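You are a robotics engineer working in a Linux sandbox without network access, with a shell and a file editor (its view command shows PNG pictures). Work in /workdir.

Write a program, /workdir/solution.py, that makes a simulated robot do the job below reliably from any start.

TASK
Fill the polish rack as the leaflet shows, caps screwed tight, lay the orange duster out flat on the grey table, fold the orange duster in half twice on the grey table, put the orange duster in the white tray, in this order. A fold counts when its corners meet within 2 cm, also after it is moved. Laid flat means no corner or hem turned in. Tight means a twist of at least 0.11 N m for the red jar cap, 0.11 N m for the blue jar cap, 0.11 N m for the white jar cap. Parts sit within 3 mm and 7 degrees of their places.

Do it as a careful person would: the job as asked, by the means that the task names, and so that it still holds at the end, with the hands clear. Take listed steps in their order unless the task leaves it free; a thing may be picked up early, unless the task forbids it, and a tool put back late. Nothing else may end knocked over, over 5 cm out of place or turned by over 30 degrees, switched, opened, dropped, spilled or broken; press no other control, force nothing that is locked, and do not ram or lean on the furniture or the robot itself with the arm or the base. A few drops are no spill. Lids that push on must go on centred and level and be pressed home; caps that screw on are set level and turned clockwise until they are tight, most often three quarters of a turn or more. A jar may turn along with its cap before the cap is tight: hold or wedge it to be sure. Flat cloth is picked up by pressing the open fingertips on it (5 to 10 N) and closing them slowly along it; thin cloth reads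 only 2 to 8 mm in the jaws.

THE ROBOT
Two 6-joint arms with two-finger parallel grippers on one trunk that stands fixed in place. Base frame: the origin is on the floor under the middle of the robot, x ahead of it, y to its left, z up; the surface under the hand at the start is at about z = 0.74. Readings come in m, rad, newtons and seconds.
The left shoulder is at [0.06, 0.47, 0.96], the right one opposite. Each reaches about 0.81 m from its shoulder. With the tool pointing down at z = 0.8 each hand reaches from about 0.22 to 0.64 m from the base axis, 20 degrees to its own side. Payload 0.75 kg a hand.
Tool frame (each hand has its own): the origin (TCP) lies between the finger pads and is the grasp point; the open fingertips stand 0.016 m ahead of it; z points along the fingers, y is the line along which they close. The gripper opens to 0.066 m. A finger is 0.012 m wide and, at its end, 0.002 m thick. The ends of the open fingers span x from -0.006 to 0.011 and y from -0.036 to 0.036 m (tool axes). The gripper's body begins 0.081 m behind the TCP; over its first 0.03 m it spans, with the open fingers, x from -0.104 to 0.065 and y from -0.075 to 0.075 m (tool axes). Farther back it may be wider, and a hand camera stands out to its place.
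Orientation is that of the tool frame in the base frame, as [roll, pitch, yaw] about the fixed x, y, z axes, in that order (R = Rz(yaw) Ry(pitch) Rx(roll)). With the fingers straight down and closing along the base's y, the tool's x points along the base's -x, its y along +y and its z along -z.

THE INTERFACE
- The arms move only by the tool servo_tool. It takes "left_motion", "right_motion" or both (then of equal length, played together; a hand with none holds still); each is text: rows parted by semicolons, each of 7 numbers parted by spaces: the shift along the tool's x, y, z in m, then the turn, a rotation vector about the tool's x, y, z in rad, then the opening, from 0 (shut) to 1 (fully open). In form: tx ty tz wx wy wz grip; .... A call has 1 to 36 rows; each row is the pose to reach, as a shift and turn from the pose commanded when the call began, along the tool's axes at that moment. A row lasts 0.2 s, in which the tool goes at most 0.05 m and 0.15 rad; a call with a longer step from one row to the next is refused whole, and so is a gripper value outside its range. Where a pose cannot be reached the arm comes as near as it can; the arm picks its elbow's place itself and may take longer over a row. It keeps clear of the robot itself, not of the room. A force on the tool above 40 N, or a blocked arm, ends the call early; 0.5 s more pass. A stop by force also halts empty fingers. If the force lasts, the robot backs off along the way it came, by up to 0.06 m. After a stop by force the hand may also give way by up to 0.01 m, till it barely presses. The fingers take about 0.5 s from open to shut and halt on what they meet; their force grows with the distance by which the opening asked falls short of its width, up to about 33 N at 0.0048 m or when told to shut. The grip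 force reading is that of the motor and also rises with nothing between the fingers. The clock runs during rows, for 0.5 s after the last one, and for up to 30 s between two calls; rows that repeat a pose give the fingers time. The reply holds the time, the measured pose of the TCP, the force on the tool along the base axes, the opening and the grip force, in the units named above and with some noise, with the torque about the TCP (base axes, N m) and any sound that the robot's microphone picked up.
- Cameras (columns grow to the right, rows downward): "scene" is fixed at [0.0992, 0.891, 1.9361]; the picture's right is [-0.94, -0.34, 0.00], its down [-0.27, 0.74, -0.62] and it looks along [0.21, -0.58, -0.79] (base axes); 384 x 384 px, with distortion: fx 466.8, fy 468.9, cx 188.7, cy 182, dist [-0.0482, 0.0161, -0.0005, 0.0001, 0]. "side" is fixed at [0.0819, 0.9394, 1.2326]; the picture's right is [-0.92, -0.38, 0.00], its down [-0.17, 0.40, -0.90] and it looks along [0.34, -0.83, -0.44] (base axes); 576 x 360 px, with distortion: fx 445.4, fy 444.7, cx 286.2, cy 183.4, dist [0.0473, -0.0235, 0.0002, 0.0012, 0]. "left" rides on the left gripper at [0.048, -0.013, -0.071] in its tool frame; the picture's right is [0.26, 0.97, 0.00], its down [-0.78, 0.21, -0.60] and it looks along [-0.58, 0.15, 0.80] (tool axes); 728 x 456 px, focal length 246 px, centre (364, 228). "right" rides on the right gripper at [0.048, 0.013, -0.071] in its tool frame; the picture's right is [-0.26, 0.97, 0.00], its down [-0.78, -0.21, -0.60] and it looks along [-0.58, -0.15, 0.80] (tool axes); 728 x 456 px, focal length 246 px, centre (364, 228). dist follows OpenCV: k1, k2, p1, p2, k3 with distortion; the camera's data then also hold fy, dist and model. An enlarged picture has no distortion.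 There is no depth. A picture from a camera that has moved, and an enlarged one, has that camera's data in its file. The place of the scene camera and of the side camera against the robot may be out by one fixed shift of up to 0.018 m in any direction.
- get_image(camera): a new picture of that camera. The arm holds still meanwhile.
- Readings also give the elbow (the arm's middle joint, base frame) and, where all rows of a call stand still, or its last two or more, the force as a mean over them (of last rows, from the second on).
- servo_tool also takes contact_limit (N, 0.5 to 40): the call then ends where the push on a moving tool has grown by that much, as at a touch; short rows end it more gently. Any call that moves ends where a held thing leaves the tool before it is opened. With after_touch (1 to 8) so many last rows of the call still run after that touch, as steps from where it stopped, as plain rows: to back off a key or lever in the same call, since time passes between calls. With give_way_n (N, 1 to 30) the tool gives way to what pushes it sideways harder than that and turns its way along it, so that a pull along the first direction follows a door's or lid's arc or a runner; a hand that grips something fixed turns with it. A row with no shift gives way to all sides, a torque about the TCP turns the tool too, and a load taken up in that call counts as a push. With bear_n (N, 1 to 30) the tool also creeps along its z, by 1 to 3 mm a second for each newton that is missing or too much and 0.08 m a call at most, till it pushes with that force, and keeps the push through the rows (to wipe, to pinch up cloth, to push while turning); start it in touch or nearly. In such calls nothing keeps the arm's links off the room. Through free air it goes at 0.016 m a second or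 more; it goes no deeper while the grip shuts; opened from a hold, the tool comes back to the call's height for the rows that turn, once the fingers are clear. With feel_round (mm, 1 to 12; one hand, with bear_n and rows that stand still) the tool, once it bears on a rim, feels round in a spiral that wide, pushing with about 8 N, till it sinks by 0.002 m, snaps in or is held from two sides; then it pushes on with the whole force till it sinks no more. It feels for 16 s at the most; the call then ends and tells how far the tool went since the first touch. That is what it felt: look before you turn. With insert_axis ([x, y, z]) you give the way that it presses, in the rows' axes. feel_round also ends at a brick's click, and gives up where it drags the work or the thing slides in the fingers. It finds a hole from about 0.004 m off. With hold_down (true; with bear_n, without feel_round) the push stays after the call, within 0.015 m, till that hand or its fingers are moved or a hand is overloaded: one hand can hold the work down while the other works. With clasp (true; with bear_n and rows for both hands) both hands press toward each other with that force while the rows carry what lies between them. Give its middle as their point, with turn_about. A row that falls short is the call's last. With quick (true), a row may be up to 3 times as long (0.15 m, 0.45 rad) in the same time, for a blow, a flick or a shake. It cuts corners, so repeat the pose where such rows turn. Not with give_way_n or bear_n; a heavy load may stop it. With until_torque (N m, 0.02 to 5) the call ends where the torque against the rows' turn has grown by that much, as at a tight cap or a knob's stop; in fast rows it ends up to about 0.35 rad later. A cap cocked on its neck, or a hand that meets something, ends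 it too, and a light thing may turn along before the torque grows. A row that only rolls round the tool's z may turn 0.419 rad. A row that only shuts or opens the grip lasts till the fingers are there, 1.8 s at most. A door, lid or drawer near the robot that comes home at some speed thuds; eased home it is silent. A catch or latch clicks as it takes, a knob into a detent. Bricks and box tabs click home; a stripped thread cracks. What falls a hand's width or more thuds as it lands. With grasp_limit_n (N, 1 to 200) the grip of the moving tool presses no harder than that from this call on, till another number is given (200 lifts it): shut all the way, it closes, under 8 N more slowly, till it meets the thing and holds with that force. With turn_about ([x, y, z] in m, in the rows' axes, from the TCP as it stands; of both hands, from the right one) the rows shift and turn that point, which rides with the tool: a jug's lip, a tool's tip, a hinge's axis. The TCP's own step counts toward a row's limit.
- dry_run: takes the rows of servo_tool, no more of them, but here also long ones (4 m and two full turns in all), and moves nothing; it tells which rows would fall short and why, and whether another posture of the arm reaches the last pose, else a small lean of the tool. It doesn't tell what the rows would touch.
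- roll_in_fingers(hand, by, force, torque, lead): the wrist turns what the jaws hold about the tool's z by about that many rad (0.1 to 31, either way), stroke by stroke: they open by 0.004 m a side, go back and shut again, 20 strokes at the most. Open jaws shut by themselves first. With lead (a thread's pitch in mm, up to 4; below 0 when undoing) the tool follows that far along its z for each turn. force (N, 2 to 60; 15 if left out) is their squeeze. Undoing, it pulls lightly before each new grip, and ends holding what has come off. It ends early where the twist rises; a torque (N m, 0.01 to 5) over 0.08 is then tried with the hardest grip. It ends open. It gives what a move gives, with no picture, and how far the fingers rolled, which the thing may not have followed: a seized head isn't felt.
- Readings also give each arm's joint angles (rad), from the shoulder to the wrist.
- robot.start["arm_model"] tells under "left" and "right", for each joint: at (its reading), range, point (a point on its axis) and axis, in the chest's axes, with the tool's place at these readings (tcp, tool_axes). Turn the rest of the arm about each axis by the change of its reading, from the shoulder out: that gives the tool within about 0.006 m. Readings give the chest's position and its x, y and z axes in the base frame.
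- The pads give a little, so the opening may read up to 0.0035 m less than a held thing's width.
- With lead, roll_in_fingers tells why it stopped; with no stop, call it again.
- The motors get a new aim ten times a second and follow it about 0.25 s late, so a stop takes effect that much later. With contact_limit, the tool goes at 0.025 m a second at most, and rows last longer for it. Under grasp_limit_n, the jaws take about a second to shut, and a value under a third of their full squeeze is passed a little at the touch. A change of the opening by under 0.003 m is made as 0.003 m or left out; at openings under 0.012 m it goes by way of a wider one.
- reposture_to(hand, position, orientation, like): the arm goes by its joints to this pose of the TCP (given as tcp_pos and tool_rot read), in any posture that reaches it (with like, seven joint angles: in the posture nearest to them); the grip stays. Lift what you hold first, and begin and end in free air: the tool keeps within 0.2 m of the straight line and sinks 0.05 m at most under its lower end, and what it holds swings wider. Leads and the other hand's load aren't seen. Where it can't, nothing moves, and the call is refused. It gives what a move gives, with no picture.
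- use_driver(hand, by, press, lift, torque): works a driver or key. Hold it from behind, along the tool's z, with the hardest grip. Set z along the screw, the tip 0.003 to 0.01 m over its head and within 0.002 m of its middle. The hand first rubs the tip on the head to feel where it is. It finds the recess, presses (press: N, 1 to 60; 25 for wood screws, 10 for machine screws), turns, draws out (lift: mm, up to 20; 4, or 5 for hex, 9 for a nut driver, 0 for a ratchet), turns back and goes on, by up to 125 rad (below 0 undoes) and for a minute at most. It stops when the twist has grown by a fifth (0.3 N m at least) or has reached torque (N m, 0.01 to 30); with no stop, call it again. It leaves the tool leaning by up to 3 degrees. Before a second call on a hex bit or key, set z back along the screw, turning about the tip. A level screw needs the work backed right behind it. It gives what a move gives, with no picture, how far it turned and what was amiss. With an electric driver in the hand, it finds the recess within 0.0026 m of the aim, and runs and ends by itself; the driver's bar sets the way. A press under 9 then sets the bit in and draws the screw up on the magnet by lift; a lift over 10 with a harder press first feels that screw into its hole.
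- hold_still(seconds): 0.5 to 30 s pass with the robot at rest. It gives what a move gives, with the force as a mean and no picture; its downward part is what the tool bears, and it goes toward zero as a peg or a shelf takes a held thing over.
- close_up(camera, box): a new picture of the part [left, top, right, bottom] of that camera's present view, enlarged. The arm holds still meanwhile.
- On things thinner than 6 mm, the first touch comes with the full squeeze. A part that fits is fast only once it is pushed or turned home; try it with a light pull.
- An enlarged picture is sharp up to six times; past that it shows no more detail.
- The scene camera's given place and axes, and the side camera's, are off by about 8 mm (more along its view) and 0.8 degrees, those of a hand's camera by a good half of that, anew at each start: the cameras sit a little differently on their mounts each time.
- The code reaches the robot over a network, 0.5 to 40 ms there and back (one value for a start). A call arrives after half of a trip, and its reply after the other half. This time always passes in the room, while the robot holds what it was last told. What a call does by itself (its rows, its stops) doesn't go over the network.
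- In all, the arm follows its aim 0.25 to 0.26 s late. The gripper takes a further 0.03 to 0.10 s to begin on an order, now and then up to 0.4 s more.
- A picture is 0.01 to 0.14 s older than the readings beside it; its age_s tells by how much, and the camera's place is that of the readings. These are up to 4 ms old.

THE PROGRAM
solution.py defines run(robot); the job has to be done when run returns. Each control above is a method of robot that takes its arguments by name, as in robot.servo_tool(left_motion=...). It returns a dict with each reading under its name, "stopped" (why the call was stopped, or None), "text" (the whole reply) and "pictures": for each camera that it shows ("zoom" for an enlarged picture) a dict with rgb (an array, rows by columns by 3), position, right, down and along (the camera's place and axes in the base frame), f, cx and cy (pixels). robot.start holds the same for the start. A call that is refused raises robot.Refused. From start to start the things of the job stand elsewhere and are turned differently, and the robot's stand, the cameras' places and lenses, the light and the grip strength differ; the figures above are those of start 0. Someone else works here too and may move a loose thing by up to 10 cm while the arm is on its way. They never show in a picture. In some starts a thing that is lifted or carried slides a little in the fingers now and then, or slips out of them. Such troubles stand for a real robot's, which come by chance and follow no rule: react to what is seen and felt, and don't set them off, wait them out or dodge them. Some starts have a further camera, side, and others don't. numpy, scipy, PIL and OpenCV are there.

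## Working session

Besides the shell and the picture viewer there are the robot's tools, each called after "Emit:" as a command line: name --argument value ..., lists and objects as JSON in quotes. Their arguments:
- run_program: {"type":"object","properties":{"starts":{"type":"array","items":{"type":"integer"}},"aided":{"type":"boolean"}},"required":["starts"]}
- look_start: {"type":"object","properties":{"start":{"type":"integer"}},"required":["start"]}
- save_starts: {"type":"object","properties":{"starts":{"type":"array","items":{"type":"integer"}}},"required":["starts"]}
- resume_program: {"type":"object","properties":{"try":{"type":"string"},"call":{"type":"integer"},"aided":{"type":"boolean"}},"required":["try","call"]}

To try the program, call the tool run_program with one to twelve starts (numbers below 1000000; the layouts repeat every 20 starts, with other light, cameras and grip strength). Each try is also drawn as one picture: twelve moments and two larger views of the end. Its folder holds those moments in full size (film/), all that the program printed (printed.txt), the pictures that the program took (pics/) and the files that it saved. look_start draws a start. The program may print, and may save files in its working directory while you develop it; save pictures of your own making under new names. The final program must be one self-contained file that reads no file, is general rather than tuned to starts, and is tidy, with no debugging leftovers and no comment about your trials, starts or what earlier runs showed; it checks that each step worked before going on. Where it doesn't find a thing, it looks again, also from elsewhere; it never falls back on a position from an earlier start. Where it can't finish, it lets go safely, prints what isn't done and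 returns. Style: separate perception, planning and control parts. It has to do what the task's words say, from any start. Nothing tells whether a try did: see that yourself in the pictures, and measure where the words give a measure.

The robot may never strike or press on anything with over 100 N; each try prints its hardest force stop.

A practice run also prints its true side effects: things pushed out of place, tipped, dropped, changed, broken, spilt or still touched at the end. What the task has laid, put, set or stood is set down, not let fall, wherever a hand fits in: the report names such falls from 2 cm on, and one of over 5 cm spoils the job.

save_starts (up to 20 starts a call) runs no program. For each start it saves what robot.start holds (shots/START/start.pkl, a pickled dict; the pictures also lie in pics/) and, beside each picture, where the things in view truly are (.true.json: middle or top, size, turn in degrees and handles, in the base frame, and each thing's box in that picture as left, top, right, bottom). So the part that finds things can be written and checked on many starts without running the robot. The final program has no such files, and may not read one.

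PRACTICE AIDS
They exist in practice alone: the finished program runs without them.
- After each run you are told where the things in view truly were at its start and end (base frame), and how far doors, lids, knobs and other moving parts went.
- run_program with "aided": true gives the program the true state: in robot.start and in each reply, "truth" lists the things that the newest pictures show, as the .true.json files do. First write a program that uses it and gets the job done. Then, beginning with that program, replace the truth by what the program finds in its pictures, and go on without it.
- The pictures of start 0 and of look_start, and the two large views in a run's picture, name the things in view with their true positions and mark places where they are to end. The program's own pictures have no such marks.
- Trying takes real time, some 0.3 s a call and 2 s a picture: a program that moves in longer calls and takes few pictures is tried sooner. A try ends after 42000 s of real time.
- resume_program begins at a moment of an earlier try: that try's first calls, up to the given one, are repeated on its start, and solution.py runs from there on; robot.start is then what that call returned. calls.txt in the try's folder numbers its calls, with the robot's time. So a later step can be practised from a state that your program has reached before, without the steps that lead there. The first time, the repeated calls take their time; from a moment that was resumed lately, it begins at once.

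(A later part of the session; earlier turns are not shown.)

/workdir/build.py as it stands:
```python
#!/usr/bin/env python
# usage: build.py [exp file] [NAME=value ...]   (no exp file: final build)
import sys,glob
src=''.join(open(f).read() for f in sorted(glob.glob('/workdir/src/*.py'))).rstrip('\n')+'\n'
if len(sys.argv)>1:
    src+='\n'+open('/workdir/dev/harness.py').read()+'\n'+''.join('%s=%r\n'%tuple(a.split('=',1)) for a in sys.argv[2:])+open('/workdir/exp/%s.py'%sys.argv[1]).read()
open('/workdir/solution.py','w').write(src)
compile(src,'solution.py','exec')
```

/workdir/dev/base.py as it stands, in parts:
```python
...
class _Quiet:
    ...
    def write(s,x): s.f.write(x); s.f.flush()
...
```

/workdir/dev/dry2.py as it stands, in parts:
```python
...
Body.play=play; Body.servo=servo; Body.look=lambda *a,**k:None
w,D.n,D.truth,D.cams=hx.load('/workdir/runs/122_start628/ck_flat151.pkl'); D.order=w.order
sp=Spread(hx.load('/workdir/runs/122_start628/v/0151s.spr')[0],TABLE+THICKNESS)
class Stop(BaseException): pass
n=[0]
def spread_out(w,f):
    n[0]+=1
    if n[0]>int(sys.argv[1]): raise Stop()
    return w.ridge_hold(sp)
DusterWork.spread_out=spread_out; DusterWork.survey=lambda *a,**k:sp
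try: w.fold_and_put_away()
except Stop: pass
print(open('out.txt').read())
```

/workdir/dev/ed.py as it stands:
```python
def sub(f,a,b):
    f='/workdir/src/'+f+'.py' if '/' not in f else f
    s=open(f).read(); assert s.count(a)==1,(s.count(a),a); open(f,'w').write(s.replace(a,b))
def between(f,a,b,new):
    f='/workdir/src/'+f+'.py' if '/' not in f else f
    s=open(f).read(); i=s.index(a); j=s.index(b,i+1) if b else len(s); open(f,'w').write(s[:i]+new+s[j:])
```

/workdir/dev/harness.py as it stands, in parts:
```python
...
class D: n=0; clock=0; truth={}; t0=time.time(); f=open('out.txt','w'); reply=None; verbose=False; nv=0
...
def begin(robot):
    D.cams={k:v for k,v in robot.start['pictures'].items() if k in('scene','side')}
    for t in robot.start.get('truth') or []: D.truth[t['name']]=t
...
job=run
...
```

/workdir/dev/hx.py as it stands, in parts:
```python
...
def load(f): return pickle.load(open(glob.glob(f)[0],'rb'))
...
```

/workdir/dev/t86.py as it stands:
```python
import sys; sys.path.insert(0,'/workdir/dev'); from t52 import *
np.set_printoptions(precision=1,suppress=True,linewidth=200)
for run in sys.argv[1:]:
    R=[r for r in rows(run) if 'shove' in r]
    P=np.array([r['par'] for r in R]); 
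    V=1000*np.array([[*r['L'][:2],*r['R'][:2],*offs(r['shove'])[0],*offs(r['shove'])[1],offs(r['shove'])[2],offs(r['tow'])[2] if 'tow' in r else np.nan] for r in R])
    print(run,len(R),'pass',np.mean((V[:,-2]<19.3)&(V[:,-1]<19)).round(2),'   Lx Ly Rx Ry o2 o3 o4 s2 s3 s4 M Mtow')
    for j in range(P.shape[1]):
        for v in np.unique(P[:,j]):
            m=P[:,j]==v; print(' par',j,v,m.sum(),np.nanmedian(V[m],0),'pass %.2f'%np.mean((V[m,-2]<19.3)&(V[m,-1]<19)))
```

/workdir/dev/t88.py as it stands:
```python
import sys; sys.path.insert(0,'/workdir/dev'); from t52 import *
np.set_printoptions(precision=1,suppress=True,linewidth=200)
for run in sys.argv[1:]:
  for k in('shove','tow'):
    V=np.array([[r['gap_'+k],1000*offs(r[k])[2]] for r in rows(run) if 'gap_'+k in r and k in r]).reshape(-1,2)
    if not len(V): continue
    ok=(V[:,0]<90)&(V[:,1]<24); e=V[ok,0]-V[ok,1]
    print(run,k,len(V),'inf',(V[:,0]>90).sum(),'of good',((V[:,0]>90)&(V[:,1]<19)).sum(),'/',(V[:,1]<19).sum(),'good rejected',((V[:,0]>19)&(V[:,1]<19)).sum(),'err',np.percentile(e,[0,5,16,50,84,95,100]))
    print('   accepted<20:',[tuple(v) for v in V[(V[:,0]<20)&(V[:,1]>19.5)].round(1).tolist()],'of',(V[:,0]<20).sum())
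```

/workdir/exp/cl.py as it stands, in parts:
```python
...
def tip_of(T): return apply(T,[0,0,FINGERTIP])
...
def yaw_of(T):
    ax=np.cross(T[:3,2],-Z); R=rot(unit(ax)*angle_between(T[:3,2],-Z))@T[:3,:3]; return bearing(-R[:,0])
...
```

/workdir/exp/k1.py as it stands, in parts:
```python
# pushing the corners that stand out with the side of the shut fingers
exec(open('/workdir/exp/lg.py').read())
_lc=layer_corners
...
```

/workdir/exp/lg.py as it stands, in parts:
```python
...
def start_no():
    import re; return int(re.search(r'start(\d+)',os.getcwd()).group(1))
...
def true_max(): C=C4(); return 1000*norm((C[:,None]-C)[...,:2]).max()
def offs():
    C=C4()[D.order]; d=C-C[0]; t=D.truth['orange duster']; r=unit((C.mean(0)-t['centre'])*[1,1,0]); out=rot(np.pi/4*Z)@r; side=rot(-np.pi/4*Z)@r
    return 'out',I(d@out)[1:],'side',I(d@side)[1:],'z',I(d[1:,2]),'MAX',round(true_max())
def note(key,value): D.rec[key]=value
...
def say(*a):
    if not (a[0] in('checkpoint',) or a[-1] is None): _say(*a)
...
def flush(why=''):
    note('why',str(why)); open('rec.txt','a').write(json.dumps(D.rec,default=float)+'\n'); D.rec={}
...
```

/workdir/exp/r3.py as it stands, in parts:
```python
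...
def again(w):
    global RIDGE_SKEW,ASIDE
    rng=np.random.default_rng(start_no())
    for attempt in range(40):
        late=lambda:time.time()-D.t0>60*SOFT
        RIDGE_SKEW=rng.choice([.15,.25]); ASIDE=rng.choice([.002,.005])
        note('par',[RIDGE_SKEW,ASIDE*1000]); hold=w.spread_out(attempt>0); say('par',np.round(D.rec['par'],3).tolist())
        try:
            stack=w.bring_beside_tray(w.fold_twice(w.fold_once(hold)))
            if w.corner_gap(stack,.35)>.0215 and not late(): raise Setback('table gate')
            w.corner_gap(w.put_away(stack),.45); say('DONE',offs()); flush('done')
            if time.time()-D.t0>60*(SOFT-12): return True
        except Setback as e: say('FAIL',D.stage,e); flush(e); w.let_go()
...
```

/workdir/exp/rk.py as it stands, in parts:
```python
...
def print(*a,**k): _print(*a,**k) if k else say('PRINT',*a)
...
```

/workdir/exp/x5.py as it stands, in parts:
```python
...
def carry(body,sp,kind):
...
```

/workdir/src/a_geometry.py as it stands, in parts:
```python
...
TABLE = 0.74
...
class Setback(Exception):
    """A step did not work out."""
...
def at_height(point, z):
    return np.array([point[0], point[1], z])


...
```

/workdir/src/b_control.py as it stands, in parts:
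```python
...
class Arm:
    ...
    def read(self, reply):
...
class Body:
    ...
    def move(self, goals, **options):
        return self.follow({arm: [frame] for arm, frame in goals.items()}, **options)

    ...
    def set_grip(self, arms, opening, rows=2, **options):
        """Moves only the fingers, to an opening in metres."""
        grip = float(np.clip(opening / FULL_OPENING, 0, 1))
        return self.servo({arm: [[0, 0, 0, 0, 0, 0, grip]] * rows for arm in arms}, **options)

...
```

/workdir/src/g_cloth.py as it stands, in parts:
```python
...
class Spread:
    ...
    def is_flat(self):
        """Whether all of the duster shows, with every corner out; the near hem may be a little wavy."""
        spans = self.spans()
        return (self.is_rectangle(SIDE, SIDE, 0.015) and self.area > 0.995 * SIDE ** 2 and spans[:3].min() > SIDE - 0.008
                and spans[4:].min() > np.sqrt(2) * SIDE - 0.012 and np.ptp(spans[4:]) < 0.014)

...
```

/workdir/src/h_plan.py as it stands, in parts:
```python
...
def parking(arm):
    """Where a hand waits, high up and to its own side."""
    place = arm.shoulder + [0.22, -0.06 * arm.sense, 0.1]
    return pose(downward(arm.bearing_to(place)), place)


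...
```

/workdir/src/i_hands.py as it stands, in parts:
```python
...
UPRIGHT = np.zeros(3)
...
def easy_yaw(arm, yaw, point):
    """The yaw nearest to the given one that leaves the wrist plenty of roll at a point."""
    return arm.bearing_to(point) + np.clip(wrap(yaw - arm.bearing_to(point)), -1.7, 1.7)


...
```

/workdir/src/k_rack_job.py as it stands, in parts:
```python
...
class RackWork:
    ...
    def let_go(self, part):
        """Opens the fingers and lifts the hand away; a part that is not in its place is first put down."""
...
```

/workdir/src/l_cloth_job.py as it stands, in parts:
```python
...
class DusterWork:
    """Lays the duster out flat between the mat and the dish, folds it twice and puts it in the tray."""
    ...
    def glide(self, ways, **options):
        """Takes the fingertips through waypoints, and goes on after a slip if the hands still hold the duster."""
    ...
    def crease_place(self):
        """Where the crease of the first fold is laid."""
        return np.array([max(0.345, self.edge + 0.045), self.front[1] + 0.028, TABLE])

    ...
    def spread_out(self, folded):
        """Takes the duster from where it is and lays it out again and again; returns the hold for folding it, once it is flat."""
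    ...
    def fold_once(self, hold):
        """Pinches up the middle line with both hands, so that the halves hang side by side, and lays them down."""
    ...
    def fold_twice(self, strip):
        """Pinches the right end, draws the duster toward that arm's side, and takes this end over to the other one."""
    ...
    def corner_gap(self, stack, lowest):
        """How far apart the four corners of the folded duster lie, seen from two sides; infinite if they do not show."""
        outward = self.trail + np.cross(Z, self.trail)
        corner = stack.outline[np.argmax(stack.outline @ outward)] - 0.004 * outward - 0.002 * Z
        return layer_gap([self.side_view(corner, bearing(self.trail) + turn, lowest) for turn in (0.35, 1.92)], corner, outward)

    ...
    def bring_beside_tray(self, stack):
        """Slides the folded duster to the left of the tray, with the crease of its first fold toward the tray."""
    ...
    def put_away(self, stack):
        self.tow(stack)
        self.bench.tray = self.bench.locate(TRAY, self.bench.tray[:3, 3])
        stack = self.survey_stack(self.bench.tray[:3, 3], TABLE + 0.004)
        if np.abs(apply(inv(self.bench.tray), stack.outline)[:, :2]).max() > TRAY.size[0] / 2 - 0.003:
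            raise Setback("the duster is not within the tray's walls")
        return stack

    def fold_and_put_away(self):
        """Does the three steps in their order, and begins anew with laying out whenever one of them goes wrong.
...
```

```bash
cd /workdir && python - <<'EOF'
exec(open('dev/ed.py').read())
between('l_cloth_job','    def let_go(self):','        self.body.set_grip(self.arms, 0.045)','''    def let_go(self):
        """Opens the hands and lifts them clear. If the duster is held up, one hand first makes way and the other lowers it."""
        other, arm = sorted(self.arms, key=lambda arm: arm.opening * (arm.grip == 0))
        place = self.front + [0.14, -0.1 * arm.sense, 0]
        with contextlib.suppress(Setback):
            if arm.grip == 0 and arm.opening > 0.0012 and tip_of(arm.tool)[2] > TABLE + 0.05:
                self.body.set_grip([other], 0.045)
                self.body.move({other: parking(other)})
                self.glide({arm: [(at_height(place, z), easy_yaw(arm, yaw_of(arm.tool), place), UPRIGHT)
                                  for z in (tip_of(arm.tool)[2], TABLE + 0.045)]}, speed=0.12)
''')
EOF
cat > exp/r6.py <<'EOF'
# whole job; the cloth sequence again and again with random settings of the first fold
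exec(open('/workdir/exp/lg.py').read())
SOFT=float(globals().get('SOFT',110)); MINUTES=SOFT+10
rng=np.random.default_rng(start_no()+5); ROLL=TWIST=SLANT=SPAN=0
_ck=checkpoint
def checkpoint(n,w):
    if n.startswith(('flat','part')): _ck(n,w)
_rl=ridge_legs
def ridge_legs(end,starts):
    legs=_rl(end,starts)
    for a in starts:
        f=lambda p,y,l:(p+(-SLANT*(p[0]-end[0])-a.sense*SPAN)*Y,y+TWIST,l)
        legs[0][a][-1]=f(*legs[0][a][-1]); legs[1][a]=[f(*q) for q in legs[1][a]]
    return legs
_pn=DusterWork.pinch
def pinch(w,g,width,depth,thickest,roll=0.): return _pn(w,g,width,depth,thickest,roll+ROLL if roll else 0.)
DusterWork.pinch=pinch
_rh=DusterWork.ridge_hold
def ridge_hold(w,sp):
    global RIDGE_SKEW,RIDGE_WIDTH,ROLL,TWIST,SLANT,SPAN
    RIDGE_WIDTH,RIDGE_SKEW=[(.046,.17),(.052,.19)][rng.integers(2)]; ROLL=TWIST=rng.choice([0,.17]); SLANT=rng.choice([0,.25]); SPAN=rng.choice([0,.003])
    note('par',[RIDGE_WIDTH*1000,TWIST,SLANT,SPAN*1000]); h=_rh(w,sp)
    if sp.is_flat() and not h: say('NOHOLD',D.rec['par'])
    return h
DusterWork.ridge_hold=ridge_hold
def again(w):
    for attempt in range(40):
        hold=w.spread_out(attempt>0); say('par',np.round(D.rec['par'],3).tolist())
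        try:
            stack=w.fold_twice(w.fold_once(hold))
            if true_max()>24: D.rec['shove']=D.rec['f2']; raise Setback('skip')
            stack=w.bring_beside_tray(stack); w.corner_gap(stack,.35)
            if true_max()>20.5: raise Setback('table gate')
            w.corner_gap(w.put_away(stack),.45); say('DONE',offs()); flush('done')
        except Setback as e: say('FAIL',D.stage,e); flush(e); w.let_go()
        if time.time()-D.t0>60*SOFT: return True
DusterWork.fold_and_put_away=again
_pb=DusterWork.put_back
def put_back(w):
    global MINUTES
    MINUTES+=30; D.stage='back'; _pb(w)
DusterWork.put_back=put_back
def main(robot):
    begin(robot)
    try: job(robot)
    except Cap: say('cap')
EOF
./build.py r6 SOFT=150 && sync && ls runs/122_start628/ck_flat151.pkl runs/122_start628/v/0151s.spr; ls runs/122_start629/v | head -3; ls runs/124*/v/*.spr | head -3
```

```text
runs/122_start628/ck_flat151.pkl
0091c.png
0112c.png
0127c.pngls: cannot access 'runs/122_start628/v/0151s.spr': No such file or directory
ls: cannot access 'runs/124*/v/*.spr': No such file or directory
```

```bash
cd /workdir && python - <<'EOF'
s=open('dev/dry2.py').read()
i=s.index("w,D.n,D.truth")
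s=s[:i]+'''class Stop(BaseException): pass
class Fake:
    is_flat=lambda s:True
    is_rectangle=lambda s,*a:False
    def corners(s): return s.outline
n=[0]
def spread_out(w,f):
    n[0]+=1
    if n[0]>int(sys.argv[1]): raise Stop()
    for _ in range(5):
        h=w.ridge_hold(sp)
        if h: return h
DusterWork.spread_out=spread_out; DusterWork.survey=lambda *a,**k:sp
for d in sorted(glob.glob('/workdir/runs/122*'))[::2]:
    w,D.n,D.truth,D.cams=hx.load(sorted(glob.glob(d+'/ck_flat*'))[0]); D.order=w.order; n[0]=0
    sp=Fake(); c=np.mean([tip_of(f) for f in w.sp.values()],0); sp.outline=c+.135*np.array([[1,1,0],[1,-1,0],[-1,1,0],[-1,-1,0]])
    try: w.fold_and_put_away()
    except Stop: pass
    w.carry(ridge_legs(w.crease_place(),w.pinch(w.sp,.046,.005,.012))[:1],.1); w.let_go(); say('tips',[I(tip_of(a.tool)) for a in w.arms])
print(open('out.txt').read())
'''
open('dev/dry2.py','w').write(s)
EOF
time python dev/dry2.py 4 | grep -v "pinch\|not true" | cut -d' ' -f3- | tr '\n' ';'
```

```text
par [52.0, 0.0, 0.0, 3.0];par [46.0, 0.0, 0.25, 0.0];par [46.0, 0.0, 0.0, 0.0];par [52.0, 0.17, 0.0, 3.0];tips [[280, 530, 1044], [470, -102, 865]];par [52.0, 0.17, 0.0, 3.0];par [52.0, 0.0, 0.25, 0.0];par [46.0, 0.17, 0.25, 3.0];par [46.0, 0.17, 0.0, 0.0];tips [[280, 530, 1044], [493, -152, 865]];par [52.0, 0.0, 0.25, 0.0];par [52.0, 0.0, 0.25, 3.0];par [46.0, 0.17, 0.25, 3.0];par [52.0, 0.0, 0.25, 3.0];tips [[280, 530, 1044], [443, -209, 865]];par [52.0, 0.0, 0.0, 0.0];par [46.0, 0.17, 0.25, 0.0];par [46.0, 0.17, 0.0, 0.0];par [52.0, 0.0, 0.25, 0.0];tips [[280, 530, 1044], [493, -147, 865]];par [52.0, 0.0, 0.25, 0.0];par [52.0, 0.17, 0.0, 3.0];par [52.0, 0.17, 0.0, 0.0];par [52.0, 0.17, 0.0, 3.0];tips [[280, 530, 1044], [470, -98, 865]];par [46.0, 0.0, 0.25, 0.0];par [46.0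, 0.0, 0.0, 3.0];par [52.0, 0.17, 0.0, 0.0];par [46.0, 0.0, 0.25, 3.0];tips [[280, 530, 1044], [470, -104, 865]];;
real	0m49.043s
user	0m48.361s
sys	0m0.795s
```

```bash
cd /workdir && sed -i 's/ROLL=TWIST=rng.choice(\[0,.17\])/TWIST=rng.choice([0,.25])/' exp/r6.py && ./build.py r6 SOFT=150 && sync
```

```text
(no output)
```

Emit:
run_program --starts '[632,633,634,635,636,637,638,639,640,641,644,650]' --aided true

```text
start 632: the program ran to its end; ended at 5025 s after 2344 calls; force stops 0; side effects: none; picture: runs/126_start632/film.png
truly, at the start (base frame, m): coarse compound jar middle [0.435, 0.298, 0.773], turned -90.0 degrees; fine compound jar middle [0.435, 0.236, 0.773], turned -90.0 degrees; finish compound jar middle [0.308, 0.334, 0.77], turned 165.0 degrees; rough sanding block middle [0.4, 0.143, 0.774], turned -90.0 degrees; smooth sanding block middle [0.317, 0.408, 0.768], turned -57.0 degrees; red jar cap middle [0.365, 0.236, 0.753], turned 90.0 degrees; blue jar cap middle [0.379, 0.411, 0.751], turned -79.0 degrees; white jar cap middle [0.365, 0.298, 0.753], turned 90.0 degrees; orange duster middle [0.384, -0.404, 0.764], its own corners [[0.398, -0.385, 0.747], [0.457, -0.465, 0.75], [0.434, -0.369, 0.789], [0.293, -0.292, 0.782]], 31% lying open; grey table top [0.598, -0.055, 0.74], turned -90.0 degrees; linen tray top [0.657, -0.419, 0.744], turned -97.0 degrees; hard rubber board middle [0.46, 0.255, 0.743], turned -90.0 degrees; beech polish rack middle [0.53, 0.255, 0.759], turned -90.0 degrees
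truly, at the end (base frame, m): coarse compound jar middle [0.535, 0.363, 0.783], turned -97.0 degrees; fine compound jar middle [0.529, 0.303, 0.783], turned -98.0 degrees; finish compound jar middle [0.524, 0.243, 0.783], turned 173.0 degrees; rough sanding block middle [0.518, 0.195, 0.784], turned -96.0 degrees; smooth sanding block middle [0.514, 0.156, 0.784], turned -96.0 degrees; red jar cap middle [0.535, 0.363, 0.806], turned -68.0 degrees; blue jar cap middle [0.529, 0.303, 0.806], turned 33.0 degrees; white jar cap middle [0.524, 0.243, 0.806], turned -82.0 degrees; orange duster middle [0.668, -0.422, 0.756], its own corners [[0.61, -0.353, 0.747], [0.618, -0.355, 0.772], [0.598, -0.355, 0.757], [0.606, -0.352, 0.753]], 27% lying open; grey table top [0.598, -0.055, 0.74], turned -90.0 degrees; linen tray top [0.66, -0.416, 0.744], turned -97.0 degrees; blue dish middle [0.412, -0.411, 0.755], turned -91.0 degrees

start 633: the program ran to its end; ended at 5133 s after 2373 calls; force stops 1, the hardest at 40 N; side effects: none; picture: runs/126_start633/film.png
truly, at the start (base frame, m): coarse compound jar middle [0.485, 0.348, 0.773], turned -90.0 degrees; fine compound jar middle [0.485, 0.286, 0.773], turned -90.0 degrees; finish compound jar middle [0.475, 0.443, 0.773], turned -74.0 degrees; rough sanding block middle [0.45, 0.193, 0.774], turned -90.0 degrees; smooth sanding block middle [0.45, 0.239, 0.774], turned -90.0 degrees; red jar cap middle [0.415, 0.286, 0.753], turned 90.0 degrees; blue jar cap middle [0.382, 0.419, 0.753], turned -94.0 degrees; white jar cap middle [0.415, 0.348, 0.753], turned 90.0 degrees; orange duster middle [0.42, -0.316, 0.764], its own corners [[0.431, -0.296, 0.747], [0.499, -0.368, 0.75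], [0.465, -0.276, 0.789], [0.316, -0.217, 0.782]], 32% lying open; grey table top [0.648, -0.005, 0.74], turned -90.0 degrees; linen tray top [0.7, -0.362, 0.744], turned -95.0 degrees; blue dish middle [0.448, -0.319, 0.755], turned -83.0 degrees; hard rubber board middle [0.51, 0.305, 0.743], turned -90.0 degrees; beech polish rack middle [0.58, 0.305, 0.759], turned -90.0 degrees; white tray middle [0.7, -0.362, 0.752], turned -95.0 degrees
truly, at the end (base frame, m): coarse compound jar middle [0.585, 0.4, 0.783], turned -92.0 degrees; fine compound jar middle [0.586, 0.34, 0.783], turned -92.0 degrees; finish compound jar middle [0.586, 0.28, 0.783], turned -92.0 degrees; rough sanding block middle [0.585, 0.232, 0.784], turned -90.0 degrees; smooth sanding block middle [0.586, 0.192, 0.784], turned -90.0 degrees; red jar cap middle [0.585, 0.4, 0.806], turned -77.0 degrees; blue jar cap middle [0.586, 0.34, 0.806], turned 83.0 degrees; white jar cap middle [0.586, 0.28, 0.806], turned -84.0 degrees; orange duster middle [0.71, -0.368, 0.756], its own corners [[0.668, -0.294, 0.767], [0.66, -0.297, 0.748], [0.655, -0.291, 0.754], [0.651, -0.288, 0.762]], 28% lying open; grey table top [0.648, -0.005, 0.74], turned -90.0 degrees; linen tray top [0.7, -0.366, 0.744], turned -95.0 degrees; blue dish middle [0.447, -0.32, 0.755], turned -84.0 degrees

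start 634: the program ran to its end; ended at 4911 s after 2260 calls; force stops 1, the hardest at 40 N; side effects: none; picture: runs/126_start634/film.png
truly, at the start (base frame, m): coarse compound jar middle [0.435, 0.298, 0.773], turned -90.0 degrees; fine compound jar middle [0.435, 0.236, 0.773], turned -90.0 degrees; finish compound jar middle [0.375, 0.415, 0.77], turned -27.0 degrees; rough sanding block middle [0.4, 0.143, 0.774], turned -90.0 degrees; smooth sanding block middle [0.4, 0.189, 0.774], turned -90.0 degrees; red jar cap middle [0.365, 0.236, 0.753], turned 90.0 degrees; blue jar cap middle [0.316, 0.41, 0.751], turned 109.0 degrees; white jar cap middle [0.365, 0.298, 0.753], turned 90.0 degrees; orange duster middle [0.372, -0.37, 0.764], its own corners [[0.384, -0.35, 0.747], [0.448, -0.427, 0.75], [0.42, -0.332, 0.789], [0.274, -0.264, 0.782]], 32% lying open; grey table top [0.598, -0.055, 0.74], turned -90.0 degrees; linen tray top [0.648, -0.439, 0.744], turned -82.0 degrees; blue dish middle [0.4, -0.375, 0.755], turned -87.0 degrees; hard rubber board middle [0.46, 0.255, 0.743], turned -90.0 degrees; beech polish rack middle [0.53, 0.255, 0.759], turned -90.0 degrees
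truly, at the end (base frame, m): coarse compound jar middle [0.535, 0.351, 0.783], turned -92.0 degrees; fine compound jar middle [0.535, 0.291, 0.783], turned -93.0 degrees; finish compound jar middle [0.535, 0.231, 0.783], turned -92.0 degrees; rough sanding block middle [0.535, 0.183, 0.784], turned -89.0 degrees; smooth sanding block middle [0.536, 0.143, 0.784], turned -90.0 degrees; red jar cap middle [0.535, 0.351, 0.806], turned -62.0 degrees; blue jar cap middle [0.535, 0.291, 0.806], turned 166.0 degrees; white jar cap middle [0.535, 0.23, 0.806], turned -91.0 degrees; orange duster middle [0.664, -0.442, 0.756], its own corners [[0.579, -0.396, 0.762], [0.583, -0.393, 0.756], [0.588, -0.393, 0.747], [0.598, -0.388, 0.768]], 27% lying open; grey table top [0.598, -0.055, 0.74], turned -90.0 degrees; linen tray top [0.654, -0.438, 0.744], turned -82.0 degrees; blue dish middle [0.4, -0.374, 0.755], turned -88.0 degrees

start 635: the program ran to its end; ended at 4886 s after 2220 calls; force stops 1, the hardest at 40 N; side effects: none; picture: runs/126_start635/film.png
truly, at the start (base frame, m): coarse compound jar middle [0.435, 0.298, 0.773], turned -90.0 degrees; fine compound jar middle [0.435, 0.236, 0.773], turned -90.0 degrees; finish compound jar middle [0.362, 0.421, 0.77], turned -20.0 degrees; rough sanding block middle [0.4, 0.143, 0.774], turned -90.0 degrees; smooth sanding block middle [0.4, 0.189, 0.774], turned -90.0 degrees; red jar cap middle [0.365, 0.236, 0.753], turned 90.0 degrees; blue jar cap middle [0.317, 0.35, 0.751], turned -76.0 degrees; white jar cap middle [0.365, 0.298, 0.753], turned 90.0 degrees; orange duster middle [0.369, -0.401, 0.764], its own corners [[0.383, -0.384, 0.747], [0.437, -0.467, 0.75],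 [0.42, -0.37, 0.789], [0.285, -0.284, 0.782]], 31% lying open; grey table top [0.598, -0.055, 0.74], turned -90.0 degrees; linen tray top [0.653, -0.422, 0.744], turned -98.0 degrees; blue dish middle [0.396, -0.41, 0.755], turned -94.0 degrees; hard rubber board middle [0.46, 0.255, 0.743], turned -90.0 degrees; beech polish rack middle [0.53, 0.255, 0.759], turned -90.0 degrees
truly, at the end (base frame, m): coarse compound jar middle [0.536, 0.351, 0.783], turned -93.0 degrees; fine compound jar middle [0.535, 0.291, 0.783], turned -93.0 degrees; finish compound jar middle [0.535, 0.231, 0.783], turned -92.0 degrees; rough sanding block middle [0.534, 0.182, 0.784], turned -90.0 degrees; smooth sanding block middle [0.535, 0.143, 0.784], turned -90.0 degrees; red jar cap middle [0.536, 0.351, 0.806], turned -64.0 degrees; blue jar cap middle [0.535, 0.291, 0.806], turned 102.0 degrees; white jar cap middle [0.535, 0.231, 0.806], turned -77.0 degrees; orange duster middle [0.664, -0.419, 0.756], its own corners [[0.6, -0.347, 0.76], [0.605, -0.346, 0.754], [0.61, -0.349, 0.747], [0.621, -0.346, 0.77]], 27% lying open; grey table top [0.598, -0.055, 0.74], turned -90.0 degrees; linen tray top [0.653, -0.421, 0.744], turned -97.0 degrees; blue dish middle [0.394, -0.415, 0.755], turned -95.0 degrees

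start 636: the program ran to its end; ended at 4857 s after 2207 calls; force stops 0; side effects: none; picture: runs/126_start636/film.png
truly, at the start (base frame, m): coarse compound jar middle [0.435, 0.398, 0.773], turned -90.0 degrees; fine compound jar middle [0.435, 0.336, 0.773], turned -90.0 degrees; finish compound jar middle [0.435, 0.46, 0.773], turned -90.0 degrees; rough sanding block middle [0.4, 0.243, 0.774], turned -90.0 degrees; smooth sanding block middle [0.4, 0.289, 0.774], turned -90.0 degrees; red jar cap middle [0.365, 0.336, 0.753], turned 90.0 degrees; blue jar cap middle [0.371, 0.494, 0.753], turned 118.0 degrees; white jar cap middle [0.345, 0.422, 0.753], turned 76.0 degrees; orange duster middle [0.375, -0.292, 0.764], its own corners [[0.389, -0.274, 0.747], [0.447, -0.354, 0.75], [0.425, -0.258, 0.789], [0.285, -0.18, 0.782]], 31% lying open; grey table top [0.598, 0.045, 0.74], turned -90.0 degrees; linen tray top [0.646, -0.308, 0.744], turned -88.0 degrees; hard rubber board middle [0.46, 0.355, 0.743], turned -90.0 degrees; beech polish rack middle [0.53, 0.355, 0.759], turned -90.0 degrees; blue dish middle [0.402, -0.299, 0.755], turned -91.0 degrees
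truly, at the end (base frame, m): coarse compound jar middle [0.536, 0.45, 0.783], turned -91.0 degrees; fine compound jar middle [0.537, 0.39, 0.783], turned -91.0 degrees; finish compound jar middle [0.538, 0.33, 0.783], turned 179.0 degrees; rough sanding block middle [0.539, 0.282, 0.784], turned 91.0 degrees; smooth sanding block middle [0.54, 0.243, 0.784], turned -89.0 degrees; red jar cap middle [0.536, 0.45, 0.806], turned -76.0 degrees; blue jar cap middle [0.537, 0.39, 0.806], turned -77.0 degrees; white jar cap middle [0.538, 0.33, 0.806], turned -105.0 degrees; orange duster middle [0.652, -0.315, 0.756], its own corners [[0.59, -0.257, 0.765], [0.59, -0.256, 0.747], [0.581, -0.251, 0.752], [0.574, -0.253, 0.759]], 28% lying open; grey table top [0.598, 0.045, 0.74], turned -90.0 degrees; linen tray top [0.647, -0.309, 0.744], turned -88.0 degrees; blue dish middle [0.399, -0.309, 0.755], turned -92.0 degrees; hard rubber board middle [0.464, 0.353, 0.743], turned -89.0 degrees; beech polish rack middle [0.533, 0.354, 0.759], turned -89.0 degrees

start 637: the program ran to its end; ended at 4968 s after 2296 calls; force stops 1, the hardest at 40 N; side effects: none; picture: runs/126_start637/film.png
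truly, at the start (base frame, m): coarse compound jar middle [0.435, 0.298, 0.773], turned -90.0 degrees; fine compound jar middle [0.435, 0.236, 0.773], turned -90.0 degrees; finish compound jar middle [0.43, 0.389, 0.773], turned 95.0 degrees; rough sanding block middle [0.4, 0.143, 0.774], turned -90.0 degrees; smooth sanding block middle [0.4, 0.189, 0.774], turned -90.0 degrees; red jar cap middle [0.365, 0.236, 0.753], turned 90.0 degrees; blue jar cap middle [0.315, 0.414, 0.747], turned 138.0 degrees; white jar cap middle [0.351, 0.34, 0.753], turned -15.0 degrees; orange duster middle [0.357, -0.366, 0.764], its own corners [[0.37, -0.347, 0.747], [0.433, -0.423, 0.75], [0.405, -0.328, 0.789], [0.259, -0.261, 0.782]], 31% lying open; grey table top [0.598, -0.055, 0.74], turned -90.0 degrees; linen tray top [0.638, -0.409, 0.744], turned -90.0 degrees; hard rubber board middle [0.46, 0.255, 0.743], turned -90.0 degrees; beech polish rack middle [0.53, 0.255, 0.759], turned -90.0 degrees; blue dish middle [0.385, -0.371, 0.755], turned -87.0 degrees
truly, at the end (base frame, m): coarse compound jar middle [0.537, 0.351, 0.783], turned -93.0 degrees; fine compound jar middle [0.536, 0.291, 0.783], turned -93.0 degrees; finish compound jar middle [0.535, 0.23, 0.783], turned 88.0 degrees; rough sanding block middle [0.534, 0.183, 0.784], turned -91.0 degrees; smooth sanding block middle [0.534, 0.143, 0.784], turned -91.0 degrees; red jar cap middle [0.537, 0.351, 0.806], turned -52.0 degrees; blue jar cap middle [0.536, 0.291, 0.806], turned -45.0 degrees; white jar cap middle [0.535, 0.23, 0.806], turned 162.0 degrees; orange duster middle [0.409, -0.166, 0.753], its own corners [[0.468, -0.115, 0.767], [0.451, -0.122, 0.742], [0.478, -0.099, 0.749], [0.48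, -0.099, 0.765]], 29% lying open; grey table top [0.598, -0.055, 0.74], turned -90.0 degrees; linen tray top [0.638, -0.409, 0.744], turned -90.0 degrees; blue dish middle [0.386, -0.37, 0.755], turned -87.0 degrees

start 638: the program ran to its end; ended at 4942 s after 2213 calls; force stops 1, the hardest at 40 N; side effects: none; picture: runs/126_start638/film.png
truly, at the start (base frame, m): coarse compound jar middle [0.485, 0.348, 0.773], turned -90.0 degrees; fine compound jar middle [0.485, 0.286, 0.773], turned -90.0 degrees; finish compound jar middle [0.495, 0.43, 0.773], turned 155.0 degrees; rough sanding block middle [0.45, 0.193, 0.774], turned -90.0 degrees; smooth sanding block middle [0.45, 0.239, 0.774], turned -90.0 degrees; red jar cap middle [0.415, 0.286, 0.753], turned 90.0 degrees; blue jar cap middle [0.361, 0.345, 0.751], turned -148.0 degrees; white jar cap middle [0.415, 0.348, 0.753], turned 90.0 degrees; orange duster middle [0.432, -0.251, 0.764], its own corners [[0.448, -0.234, 0.747], [0.498, -0.319, 0.75], [0.486, -0.222, 0.789], [0.353, -0.131, 0.782]], 31% lying open; grey table top [0.648, -0.005, 0.74], turned -90.0 degrees; linen tray top [0.71, -0.387, 0.744], turned -87.0 degrees; hard rubber board middle [0.51, 0.305, 0.743], turned -90.0 degrees; beech polish rack middle [0.58, 0.305, 0.759], turned -90.0 degrees; blue dish middle [0.459, -0.26, 0.755], turned -97.0 degrees
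truly, at the end (base frame, m): coarse compound jar middle [0.592, 0.401, 0.783], turned -94.0 degrees; fine compound jar middle [0.589, 0.341, 0.783], turned -94.0 degrees; finish compound jar middle [0.587, 0.281, 0.783], turned 87.0 degrees; rough sanding block middle [0.586, 0.233, 0.784], turned -91.0 degrees; smooth sanding block middle [0.585, 0.193, 0.784], turned -92.0 degrees; red jar cap middle [0.592, 0.401, 0.806], turned -77.0 degrees; blue jar cap middle [0.589, 0.341, 0.806], turned 32.0 degrees; white jar cap middle [0.587, 0.281, 0.806], turned -91.0 degrees; orange duster middle [0.575, -0.084, 0.752], its own corners [[0.527, -0.009, 0.743], [0.533, -0.022, 0.772], [0.518, -0.011, 0.76], [0.52, -0.006, 0.748]], 27% lying open; grey table top [0.648, -0.005, 0.74], turned -90.0 degrees; linen tray top [0.71, -0.388, 0.744], turned -87.0 degrees; hard rubber board middle [0.511, 0.305, 0.743], turned -90.0 degrees

start 639: the program ran to its end; ended at 4946 s after 2288 calls; force stops 2, the hardest at 40 N; side effects: none; picture: runs/126_start639/film.png
truly, at the start (base frame, m): coarse compound jar middle [0.435, 0.498, 0.773], turned -90.0 degrees; fine compound jar middle [0.435, 0.436, 0.773], turned -90.0 degrees; finish compound jar middle [0.426, 0.572, 0.773], turned 14.0 degrees; rough sanding block middle [0.4, 0.343, 0.774], turned -90.0 degrees; smooth sanding block middle [0.4, 0.389, 0.774], turned -90.0 degrees; red jar cap middle [0.365, 0.436, 0.753], turned 90.0 degrees; blue jar cap middle [0.345, 0.542, 0.753], turned -3.0 degrees; white jar cap middle [0.365, 0.498, 0.753], turned 90.0 degrees; orange duster middle [0.364, -0.126, 0.764], its own corners [[0.377, -0.107, 0.747], [0.439, -0.184, 0.75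], [0.413, -0.089, 0.789], [0.269, -0.018, 0.782]], 32% lying open; grey table top [0.598, 0.145, 0.74], turned -90.0 degrees; linen tray top [0.625, -0.195, 0.744], turned -90.0 degrees; blue dish middle [0.392, -0.131, 0.755], turned -88.0 degrees; hard rubber board middle [0.46, 0.455, 0.743], turned -90.0 degrees; beech polish rack middle [0.53, 0.455, 0.759], turned -90.0 degrees; white tray middle [0.625, -0.195, 0.752], turned -90.0 degrees
truly, at the end (base frame, m): coarse compound jar middle [0.533, 0.551, 0.783], turned -92.0 degrees; fine compound jar middle [0.533, 0.491, 0.783], turned -92.0 degrees; finish compound jar middle [0.534, 0.431, 0.783], turned -92.0 degrees; rough sanding block middle [0.534, 0.383, 0.784], turned -90.0 degrees; smooth sanding block middle [0.534, 0.343, 0.784], turned -90.0 degrees; red jar cap middle [0.533, 0.551, 0.806], turned -77.0 degrees; blue jar cap middle [0.533, 0.491, 0.806], turned -156.0 degrees; white jar cap middle [0.534, 0.431, 0.806], turned -107.0 degrees; orange duster middle [0.438, 0.056, 0.753], its own corners [[0.507, 0.116, 0.757], [0.514, 0.129, 0.743], [0.482, 0.123, 0.743], [0.497, 0.102, 0.745]], 29% lying open; grey table top [0.598, 0.145, 0.74], turned -90.0 degrees; linen tray top [0.629, -0.196, 0.744], turned -91.0 degrees; hard rubber board middle [0.46, 0.455, 0.743], turned -90.0 degrees; beech polish rack middle [0.529, 0.455, 0.759], turned -90.0 degrees

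start 640: the program ran to its end; ended at 5207 s after 2364 calls; force stops 0; side effects: none; picture: runs/126_start640/film.png
truly, at the start (base frame, m): coarse compound jar middle [0.435, 0.398, 0.773], turned -90.0 degrees; fine compound jar middle [0.435, 0.336, 0.773], turned -90.0 degrees; finish compound jar middle [0.435, 0.46, 0.773], turned -90.0 degrees; rough sanding block middle [0.4, 0.243, 0.774], turned -90.0 degrees; smooth sanding block middle [0.4, 0.289, 0.774], turned -90.0 degrees; red jar cap middle [0.365, 0.336, 0.753], turned 90.0 degrees; blue jar cap middle [0.318, 0.485, 0.752], turned -142.0 degrees; white jar cap middle [0.365, 0.398, 0.753], turned 90.0 degrees; orange duster middle [0.37, -0.2, 0.764], its own corners [[0.382, -0.18, 0.747], [0.447, -0.255, 0.75], [0.416, -0.161, 0.789], [0.269, -0.097, 0.782]], 31% lying open; grey table top [0.598, 0.045, 0.74], turned -90.0 degrees; linen tray top [0.657, -0.304, 0.744], turned -96.0 degrees; blue dish middle [0.398, -0.204, 0.755], turned -86.0 degrees; hard rubber board middle [0.46, 0.355, 0.743], turned -90.0 degrees; beech polish rack middle [0.53, 0.355, 0.759], turned -90.0 degrees
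truly, at the end (base frame, m): coarse compound jar middle [0.537, 0.451, 0.783], turned -93.0 degrees; fine compound jar middle [0.536, 0.391, 0.783], turned -93.0 degrees; finish compound jar middle [0.536, 0.331, 0.783], turned 177.0 degrees; rough sanding block middle [0.536, 0.283, 0.784], turned -90.0 degrees; smooth sanding block middle [0.536, 0.243, 0.784], turned -91.0 degrees; red jar cap middle [0.537, 0.451, 0.806], turned -78.0 degrees; blue jar cap middle [0.536, 0.391, 0.806], turned 34.0 degrees; white jar cap middle [0.536, 0.331, 0.806], turned -94.0 degrees; orange duster middle [0.662, -0.309, 0.756], its own corners [[0.609, -0.247, 0.765], [0.597, -0.234, 0.762], [0.601, -0.234, 0.752], [0.611, -0.241, 0.747]], 28% lying open; grey table top [0.598, 0.045, 0.74], turned -90.0 degrees; linen tray top [0.655, -0.303, 0.744], turned -95.0 degrees; hard rubber board middle [0.46, 0.355, 0.743], turned -90.0 degrees; beech polish rack middle [0.531, 0.355, 0.759], turned -90.0 degrees

start 641: the program ran to its end; ended at 4855 s after 2318 calls; force stops 1, the hardest at 40 N; side effects: none; picture: runs/126_start641/film.png
truly, at the start (base frame, m): coarse compound jar middle [0.435, 0.398, 0.773], turned -90.0 degrees; fine compound jar middle [0.435, 0.336, 0.773], turned -90.0 degrees; finish compound jar middle [0.373, 0.519, 0.769], turned 89.0 degrees; rough sanding block middle [0.4, 0.243, 0.774], turned -90.0 degrees; smooth sanding block middle [0.4, 0.289, 0.774], turned -90.0 degrees; red jar cap middle [0.365, 0.336, 0.753], turned 90.0 degrees; blue jar cap middle [0.452, 0.461, 0.753], turned -164.0 degrees; white jar cap middle [0.365, 0.398, 0.753], turned 90.0 degrees; orange duster middle [0.371,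 -0.273, 0.764], its own corners [[0.386, -0.255, 0.747], [0.439, -0.339, 0.75], [0.423, -0.242, 0.789], [0.288, -0.155, 0.782]], 31% lying open; grey table top [0.598, 0.045, 0.74], turned -90.0 degrees; linen tray top [0.649, -0.305, 0.744], turned -82.0 degrees; hard rubber board middle [0.46, 0.355, 0.743], turned -90.0 degrees; beech polish rack middle [0.53, 0.355, 0.759], turned -90.0 degrees; blue dish middle [0.398, -0.282, 0.755], turned -95.0 degrees
truly, at the end (base frame, m): coarse compound jar middle [0.536, 0.451, 0.783], turned -91.0 degrees; fine compound jar middle [0.536, 0.391, 0.783], turned -93.0 degrees; finish compound jar middle [0.535, 0.33, 0.783], turned 0.0 degrees; rough sanding block middle [0.536, 0.283, 0.784], turned -90.0 degrees; smooth sanding block middle [0.536, 0.242, 0.784], turned -90.0 degrees; red jar cap middle [0.536, 0.451, 0.806], turned -75.0 degrees; blue jar cap middle [0.536, 0.391, 0.806], turned 14.0 degrees; white jar cap middle [0.535, 0.33, 0.806], turned -89.0 degrees; orange duster middle [0.661, -0.316, 0.755], its own corners [[0.594, -0.258, 0.747], [0.583, -0.26, 0.755], [0.579, -0.269, 0.757], [0.592, -0.27, 0.77]], 28% lying open; grey table top [0.598, 0.045, 0.74], turned -90.0 degrees; linen tray top [0.653, -0.304, 0.744], turned -83.0 degrees; hard rubber board middle [0.46, 0.355, 0.743], turned -90.0 degrees; beech polish rack middle [0.531, 0.355, 0.759], turned -90.0 degrees; blue dish middle [0.399, -0.281, 0.755], turned -94.0 degrees

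start 644: the program ran to its end; ended at 5058 s after 2339 calls; force stops 0; side effects: none; picture: runs/126_start644/film.png
truly, at the start (base frame, m): coarse compound jar middle [0.435, 0.298, 0.773], turned -90.0 degrees; fine compound jar middle [0.435, 0.236, 0.773], turned -90.0 degrees; finish compound jar middle [0.308, 0.325, 0.77], turned 61.0 degrees; rough sanding block middle [0.4, 0.143, 0.774], turned -90.0 degrees; smooth sanding block middle [0.4, 0.189, 0.774], turned -90.0 degrees; red jar cap middle [0.365, 0.236, 0.753], turned 90.0 degrees; blue jar cap middle [0.444, 0.403, 0.753], turned -163.0 degrees; white jar cap middle [0.365, 0.298, 0.753], turned 90.0 degrees; orange duster middle [0.369, -0.39, 0.764], its own corners [[0.382, -0.372, 0.747], [0.442, -0.451, 0.75], [0.418, -0.355, 0.789], [0.276, -0.28, 0.782]], 32% lying open; grey table top [0.598, -0.055, 0.74], turned -90.0 degrees; linen tray top [0.652, -0.408, 0.744], turned -96.0 degrees; hard rubber board middle [0.46, 0.255, 0.743], turned -90.0 degrees; blue dish middle [0.396, -0.397, 0.755], turned -90.0 degrees; beech polish rack middle [0.53, 0.255, 0.759], turned -90.0 degrees
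truly, at the end (base frame, m): coarse compound jar middle [0.535, 0.351, 0.783], turned -92.0 degrees; fine compound jar middle [0.535, 0.291, 0.783], turned -92.0 degrees; finish compound jar middle [0.536, 0.23, 0.783], turned 88.0 degrees; rough sanding block middle [0.537, 0.182, 0.784], turned -89.0 degrees; smooth sanding block middle [0.536, 0.143, 0.784], turned -90.0 degrees; red jar cap middle [0.535, 0.351, 0.806], turned -73.0 degrees; blue jar cap middle [0.535, 0.291, 0.806], turned -75.0 degrees; white jar cap middle [0.536, 0.23, 0.806], turned -77.0 degrees; orange duster middle [0.647, -0.398, 0.756], its own corners [[0.597, -0.326, 0.768], [0.597, -0.328, 0.748], [0.588, -0.323, 0.754], [0.585, -0.32, 0.765]], 28% lying open; grey table top [0.598, -0.055, 0.74], turned -90.0 degrees; linen tray top [0.639, -0.394, 0.744], turned -98.0 degrees; blue dish middle [0.397, -0.399, 0.755], turned -89.0 degrees

start 650: the program ran to its end; ended at 4994 s after 2338 calls; force stops 1, the hardest at 40 N; side effects: none; picture: runs/126_start650/film.png
truly, at the start (base frame, m): coarse compound jar middle [0.435, 0.398, 0.773], turned -90.0 degrees; fine compound jar middle [0.435, 0.336, 0.773], turned -90.0 degrees; finish compound jar middle [0.435, 0.46, 0.773], turned -90.0 degrees; rough sanding block middle [0.4, 0.243, 0.774], turned -90.0 degrees; smooth sanding block middle [0.4, 0.289, 0.774], turned -90.0 degrees; red jar cap middle [0.365, 0.336, 0.753], turned 90.0 degrees; blue jar cap middle [0.366, 0.486, 0.753], turned 161.0 degrees; white jar cap middle [0.365, 0.398, 0.753], turned 90.0 degrees; orange duster middle [0.376, -0.31, 0.764], its own corners [[0.39, -0.293, 0.747], [0.445, -0.376, 0.75], [0.427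, -0.279, 0.789], [0.291, -0.194, 0.782]], 32% lying open; grey table top [0.598, 0.045, 0.74], turned -90.0 degrees; linen tray top [0.659, -0.33, 0.744], turned -84.0 degrees; blue dish middle [0.403, -0.319, 0.755], turned -94.0 degrees; hard rubber board middle [0.46, 0.355, 0.743], turned -90.0 degrees; beech polish rack middle [0.53, 0.355, 0.759], turned -90.0 degrees
truly, at the end (base frame, m): coarse compound jar middle [0.535, 0.451, 0.783], turned -94.0 degrees; fine compound jar middle [0.534, 0.391, 0.783], turned -94.0 degrees; finish compound jar middle [0.533, 0.331, 0.783], turned 177.0 degrees; rough sanding block middle [0.532, 0.282, 0.784], turned -91.0 degrees; smooth sanding block middle [0.531, 0.243, 0.784], turned -91.0 degrees; red jar cap middle [0.535, 0.451, 0.806], turned -78.0 degrees; blue jar cap middle [0.534, 0.391, 0.806], turned -38.0 degrees; white jar cap middle [0.533, 0.331, 0.806], turned -101.0 degrees; orange duster middle [0.664, -0.331, 0.756], its own corners [[0.601, -0.268, 0.747], [0.59, -0.269, 0.752], [0.588, -0.276, 0.758], [0.602, -0.282, 0.771]], 28% lying open; grey table top [0.598, 0.045, 0.74], turned -90.0 degrees; linen tray top [0.662, -0.329, 0.744], turned -83.0 degrees; blue dish middle [0.401, -0.325, 0.755], turned -95.0 degrees; hard rubber board middle [0.46, 0.355, 0.743], turned -90.0 degrees; beech polish rack middle [0.529, 0.355, 0.759], turned -91.0 degrees
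```

```bash
cd /workdir && cp dev/final_v120.py solution.py && sync && cat runs/126*/rec.txt | wc -l; python dev/t86.py 126; python dev/t88.py 126
```

```text
120
126 116 pass 0.34    Lx Ly Rx Ry o2 o3 o4 s2 s3 s4 M Mtow
 par 0 46.0 70 [10.   8.8  8.1  7.   8.3 11.6 -3.1  8.9  5.8  2.7 18.6 18.9] pass 0.33
 par 0 52.0 46 [ 9.   9.9  8.3  7.9  9.2 12.6 -0.6  8.2  6.7  0.7 18.1 18.1] pass 0.37
 par 1 0.0 54 [ 9.1  8.5  8.6  7.   7.9 11.5 -2.3  8.5  5.8  0.5 18.6 18.4] pass 0.31
 par 1 0.25 62 [ 9.1 10.   8.1  7.7  9.8 12.6 -1.4  8.8  6.9  2.9 18.4 18.3] pass 0.37
 par 2 0.0 60 [ 8.8  6.8  7.1  5.6  7.  11.1 -3.9  8.2  5.2  1.5 18.2 19. ] pass 0.35
 par 2 0.25 56 [10.2 11.5 10.   8.5 11.3 13.4  1.1 10.1  7.1  2.6 19.4 18. ] pass 0.34
 par 3 0.0 66 [ 9.4  8.8  8.2  7.5  8.1 12.2 -1.2  8.3  6.5  2.5 19.1 18.8] pass 0.30
 par 3 3.0 50 [ 9.   9.1  8.1  6.6  9.1 11.6 -2.4  8.8  6.   1.5 18.1 18. ] pass 0.40
126 shove 87 inf 22 of good 16 / 64 good rejected 25 err [-6.9 -1.2 -0.6  0.4  1.9 18.6 24.5]
   accepted<20: [(17.7, 21.1)] of 46
126 tow 77 inf 13 of good 7 / 44 good rejected 12 err [-1.9 -0.8 -0.4  0.2  1.1  2.   2.6]
   accepted<20: [(15.1, 29.4), (19.4, 19.8), (19.7, 20.0)] of 43
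```

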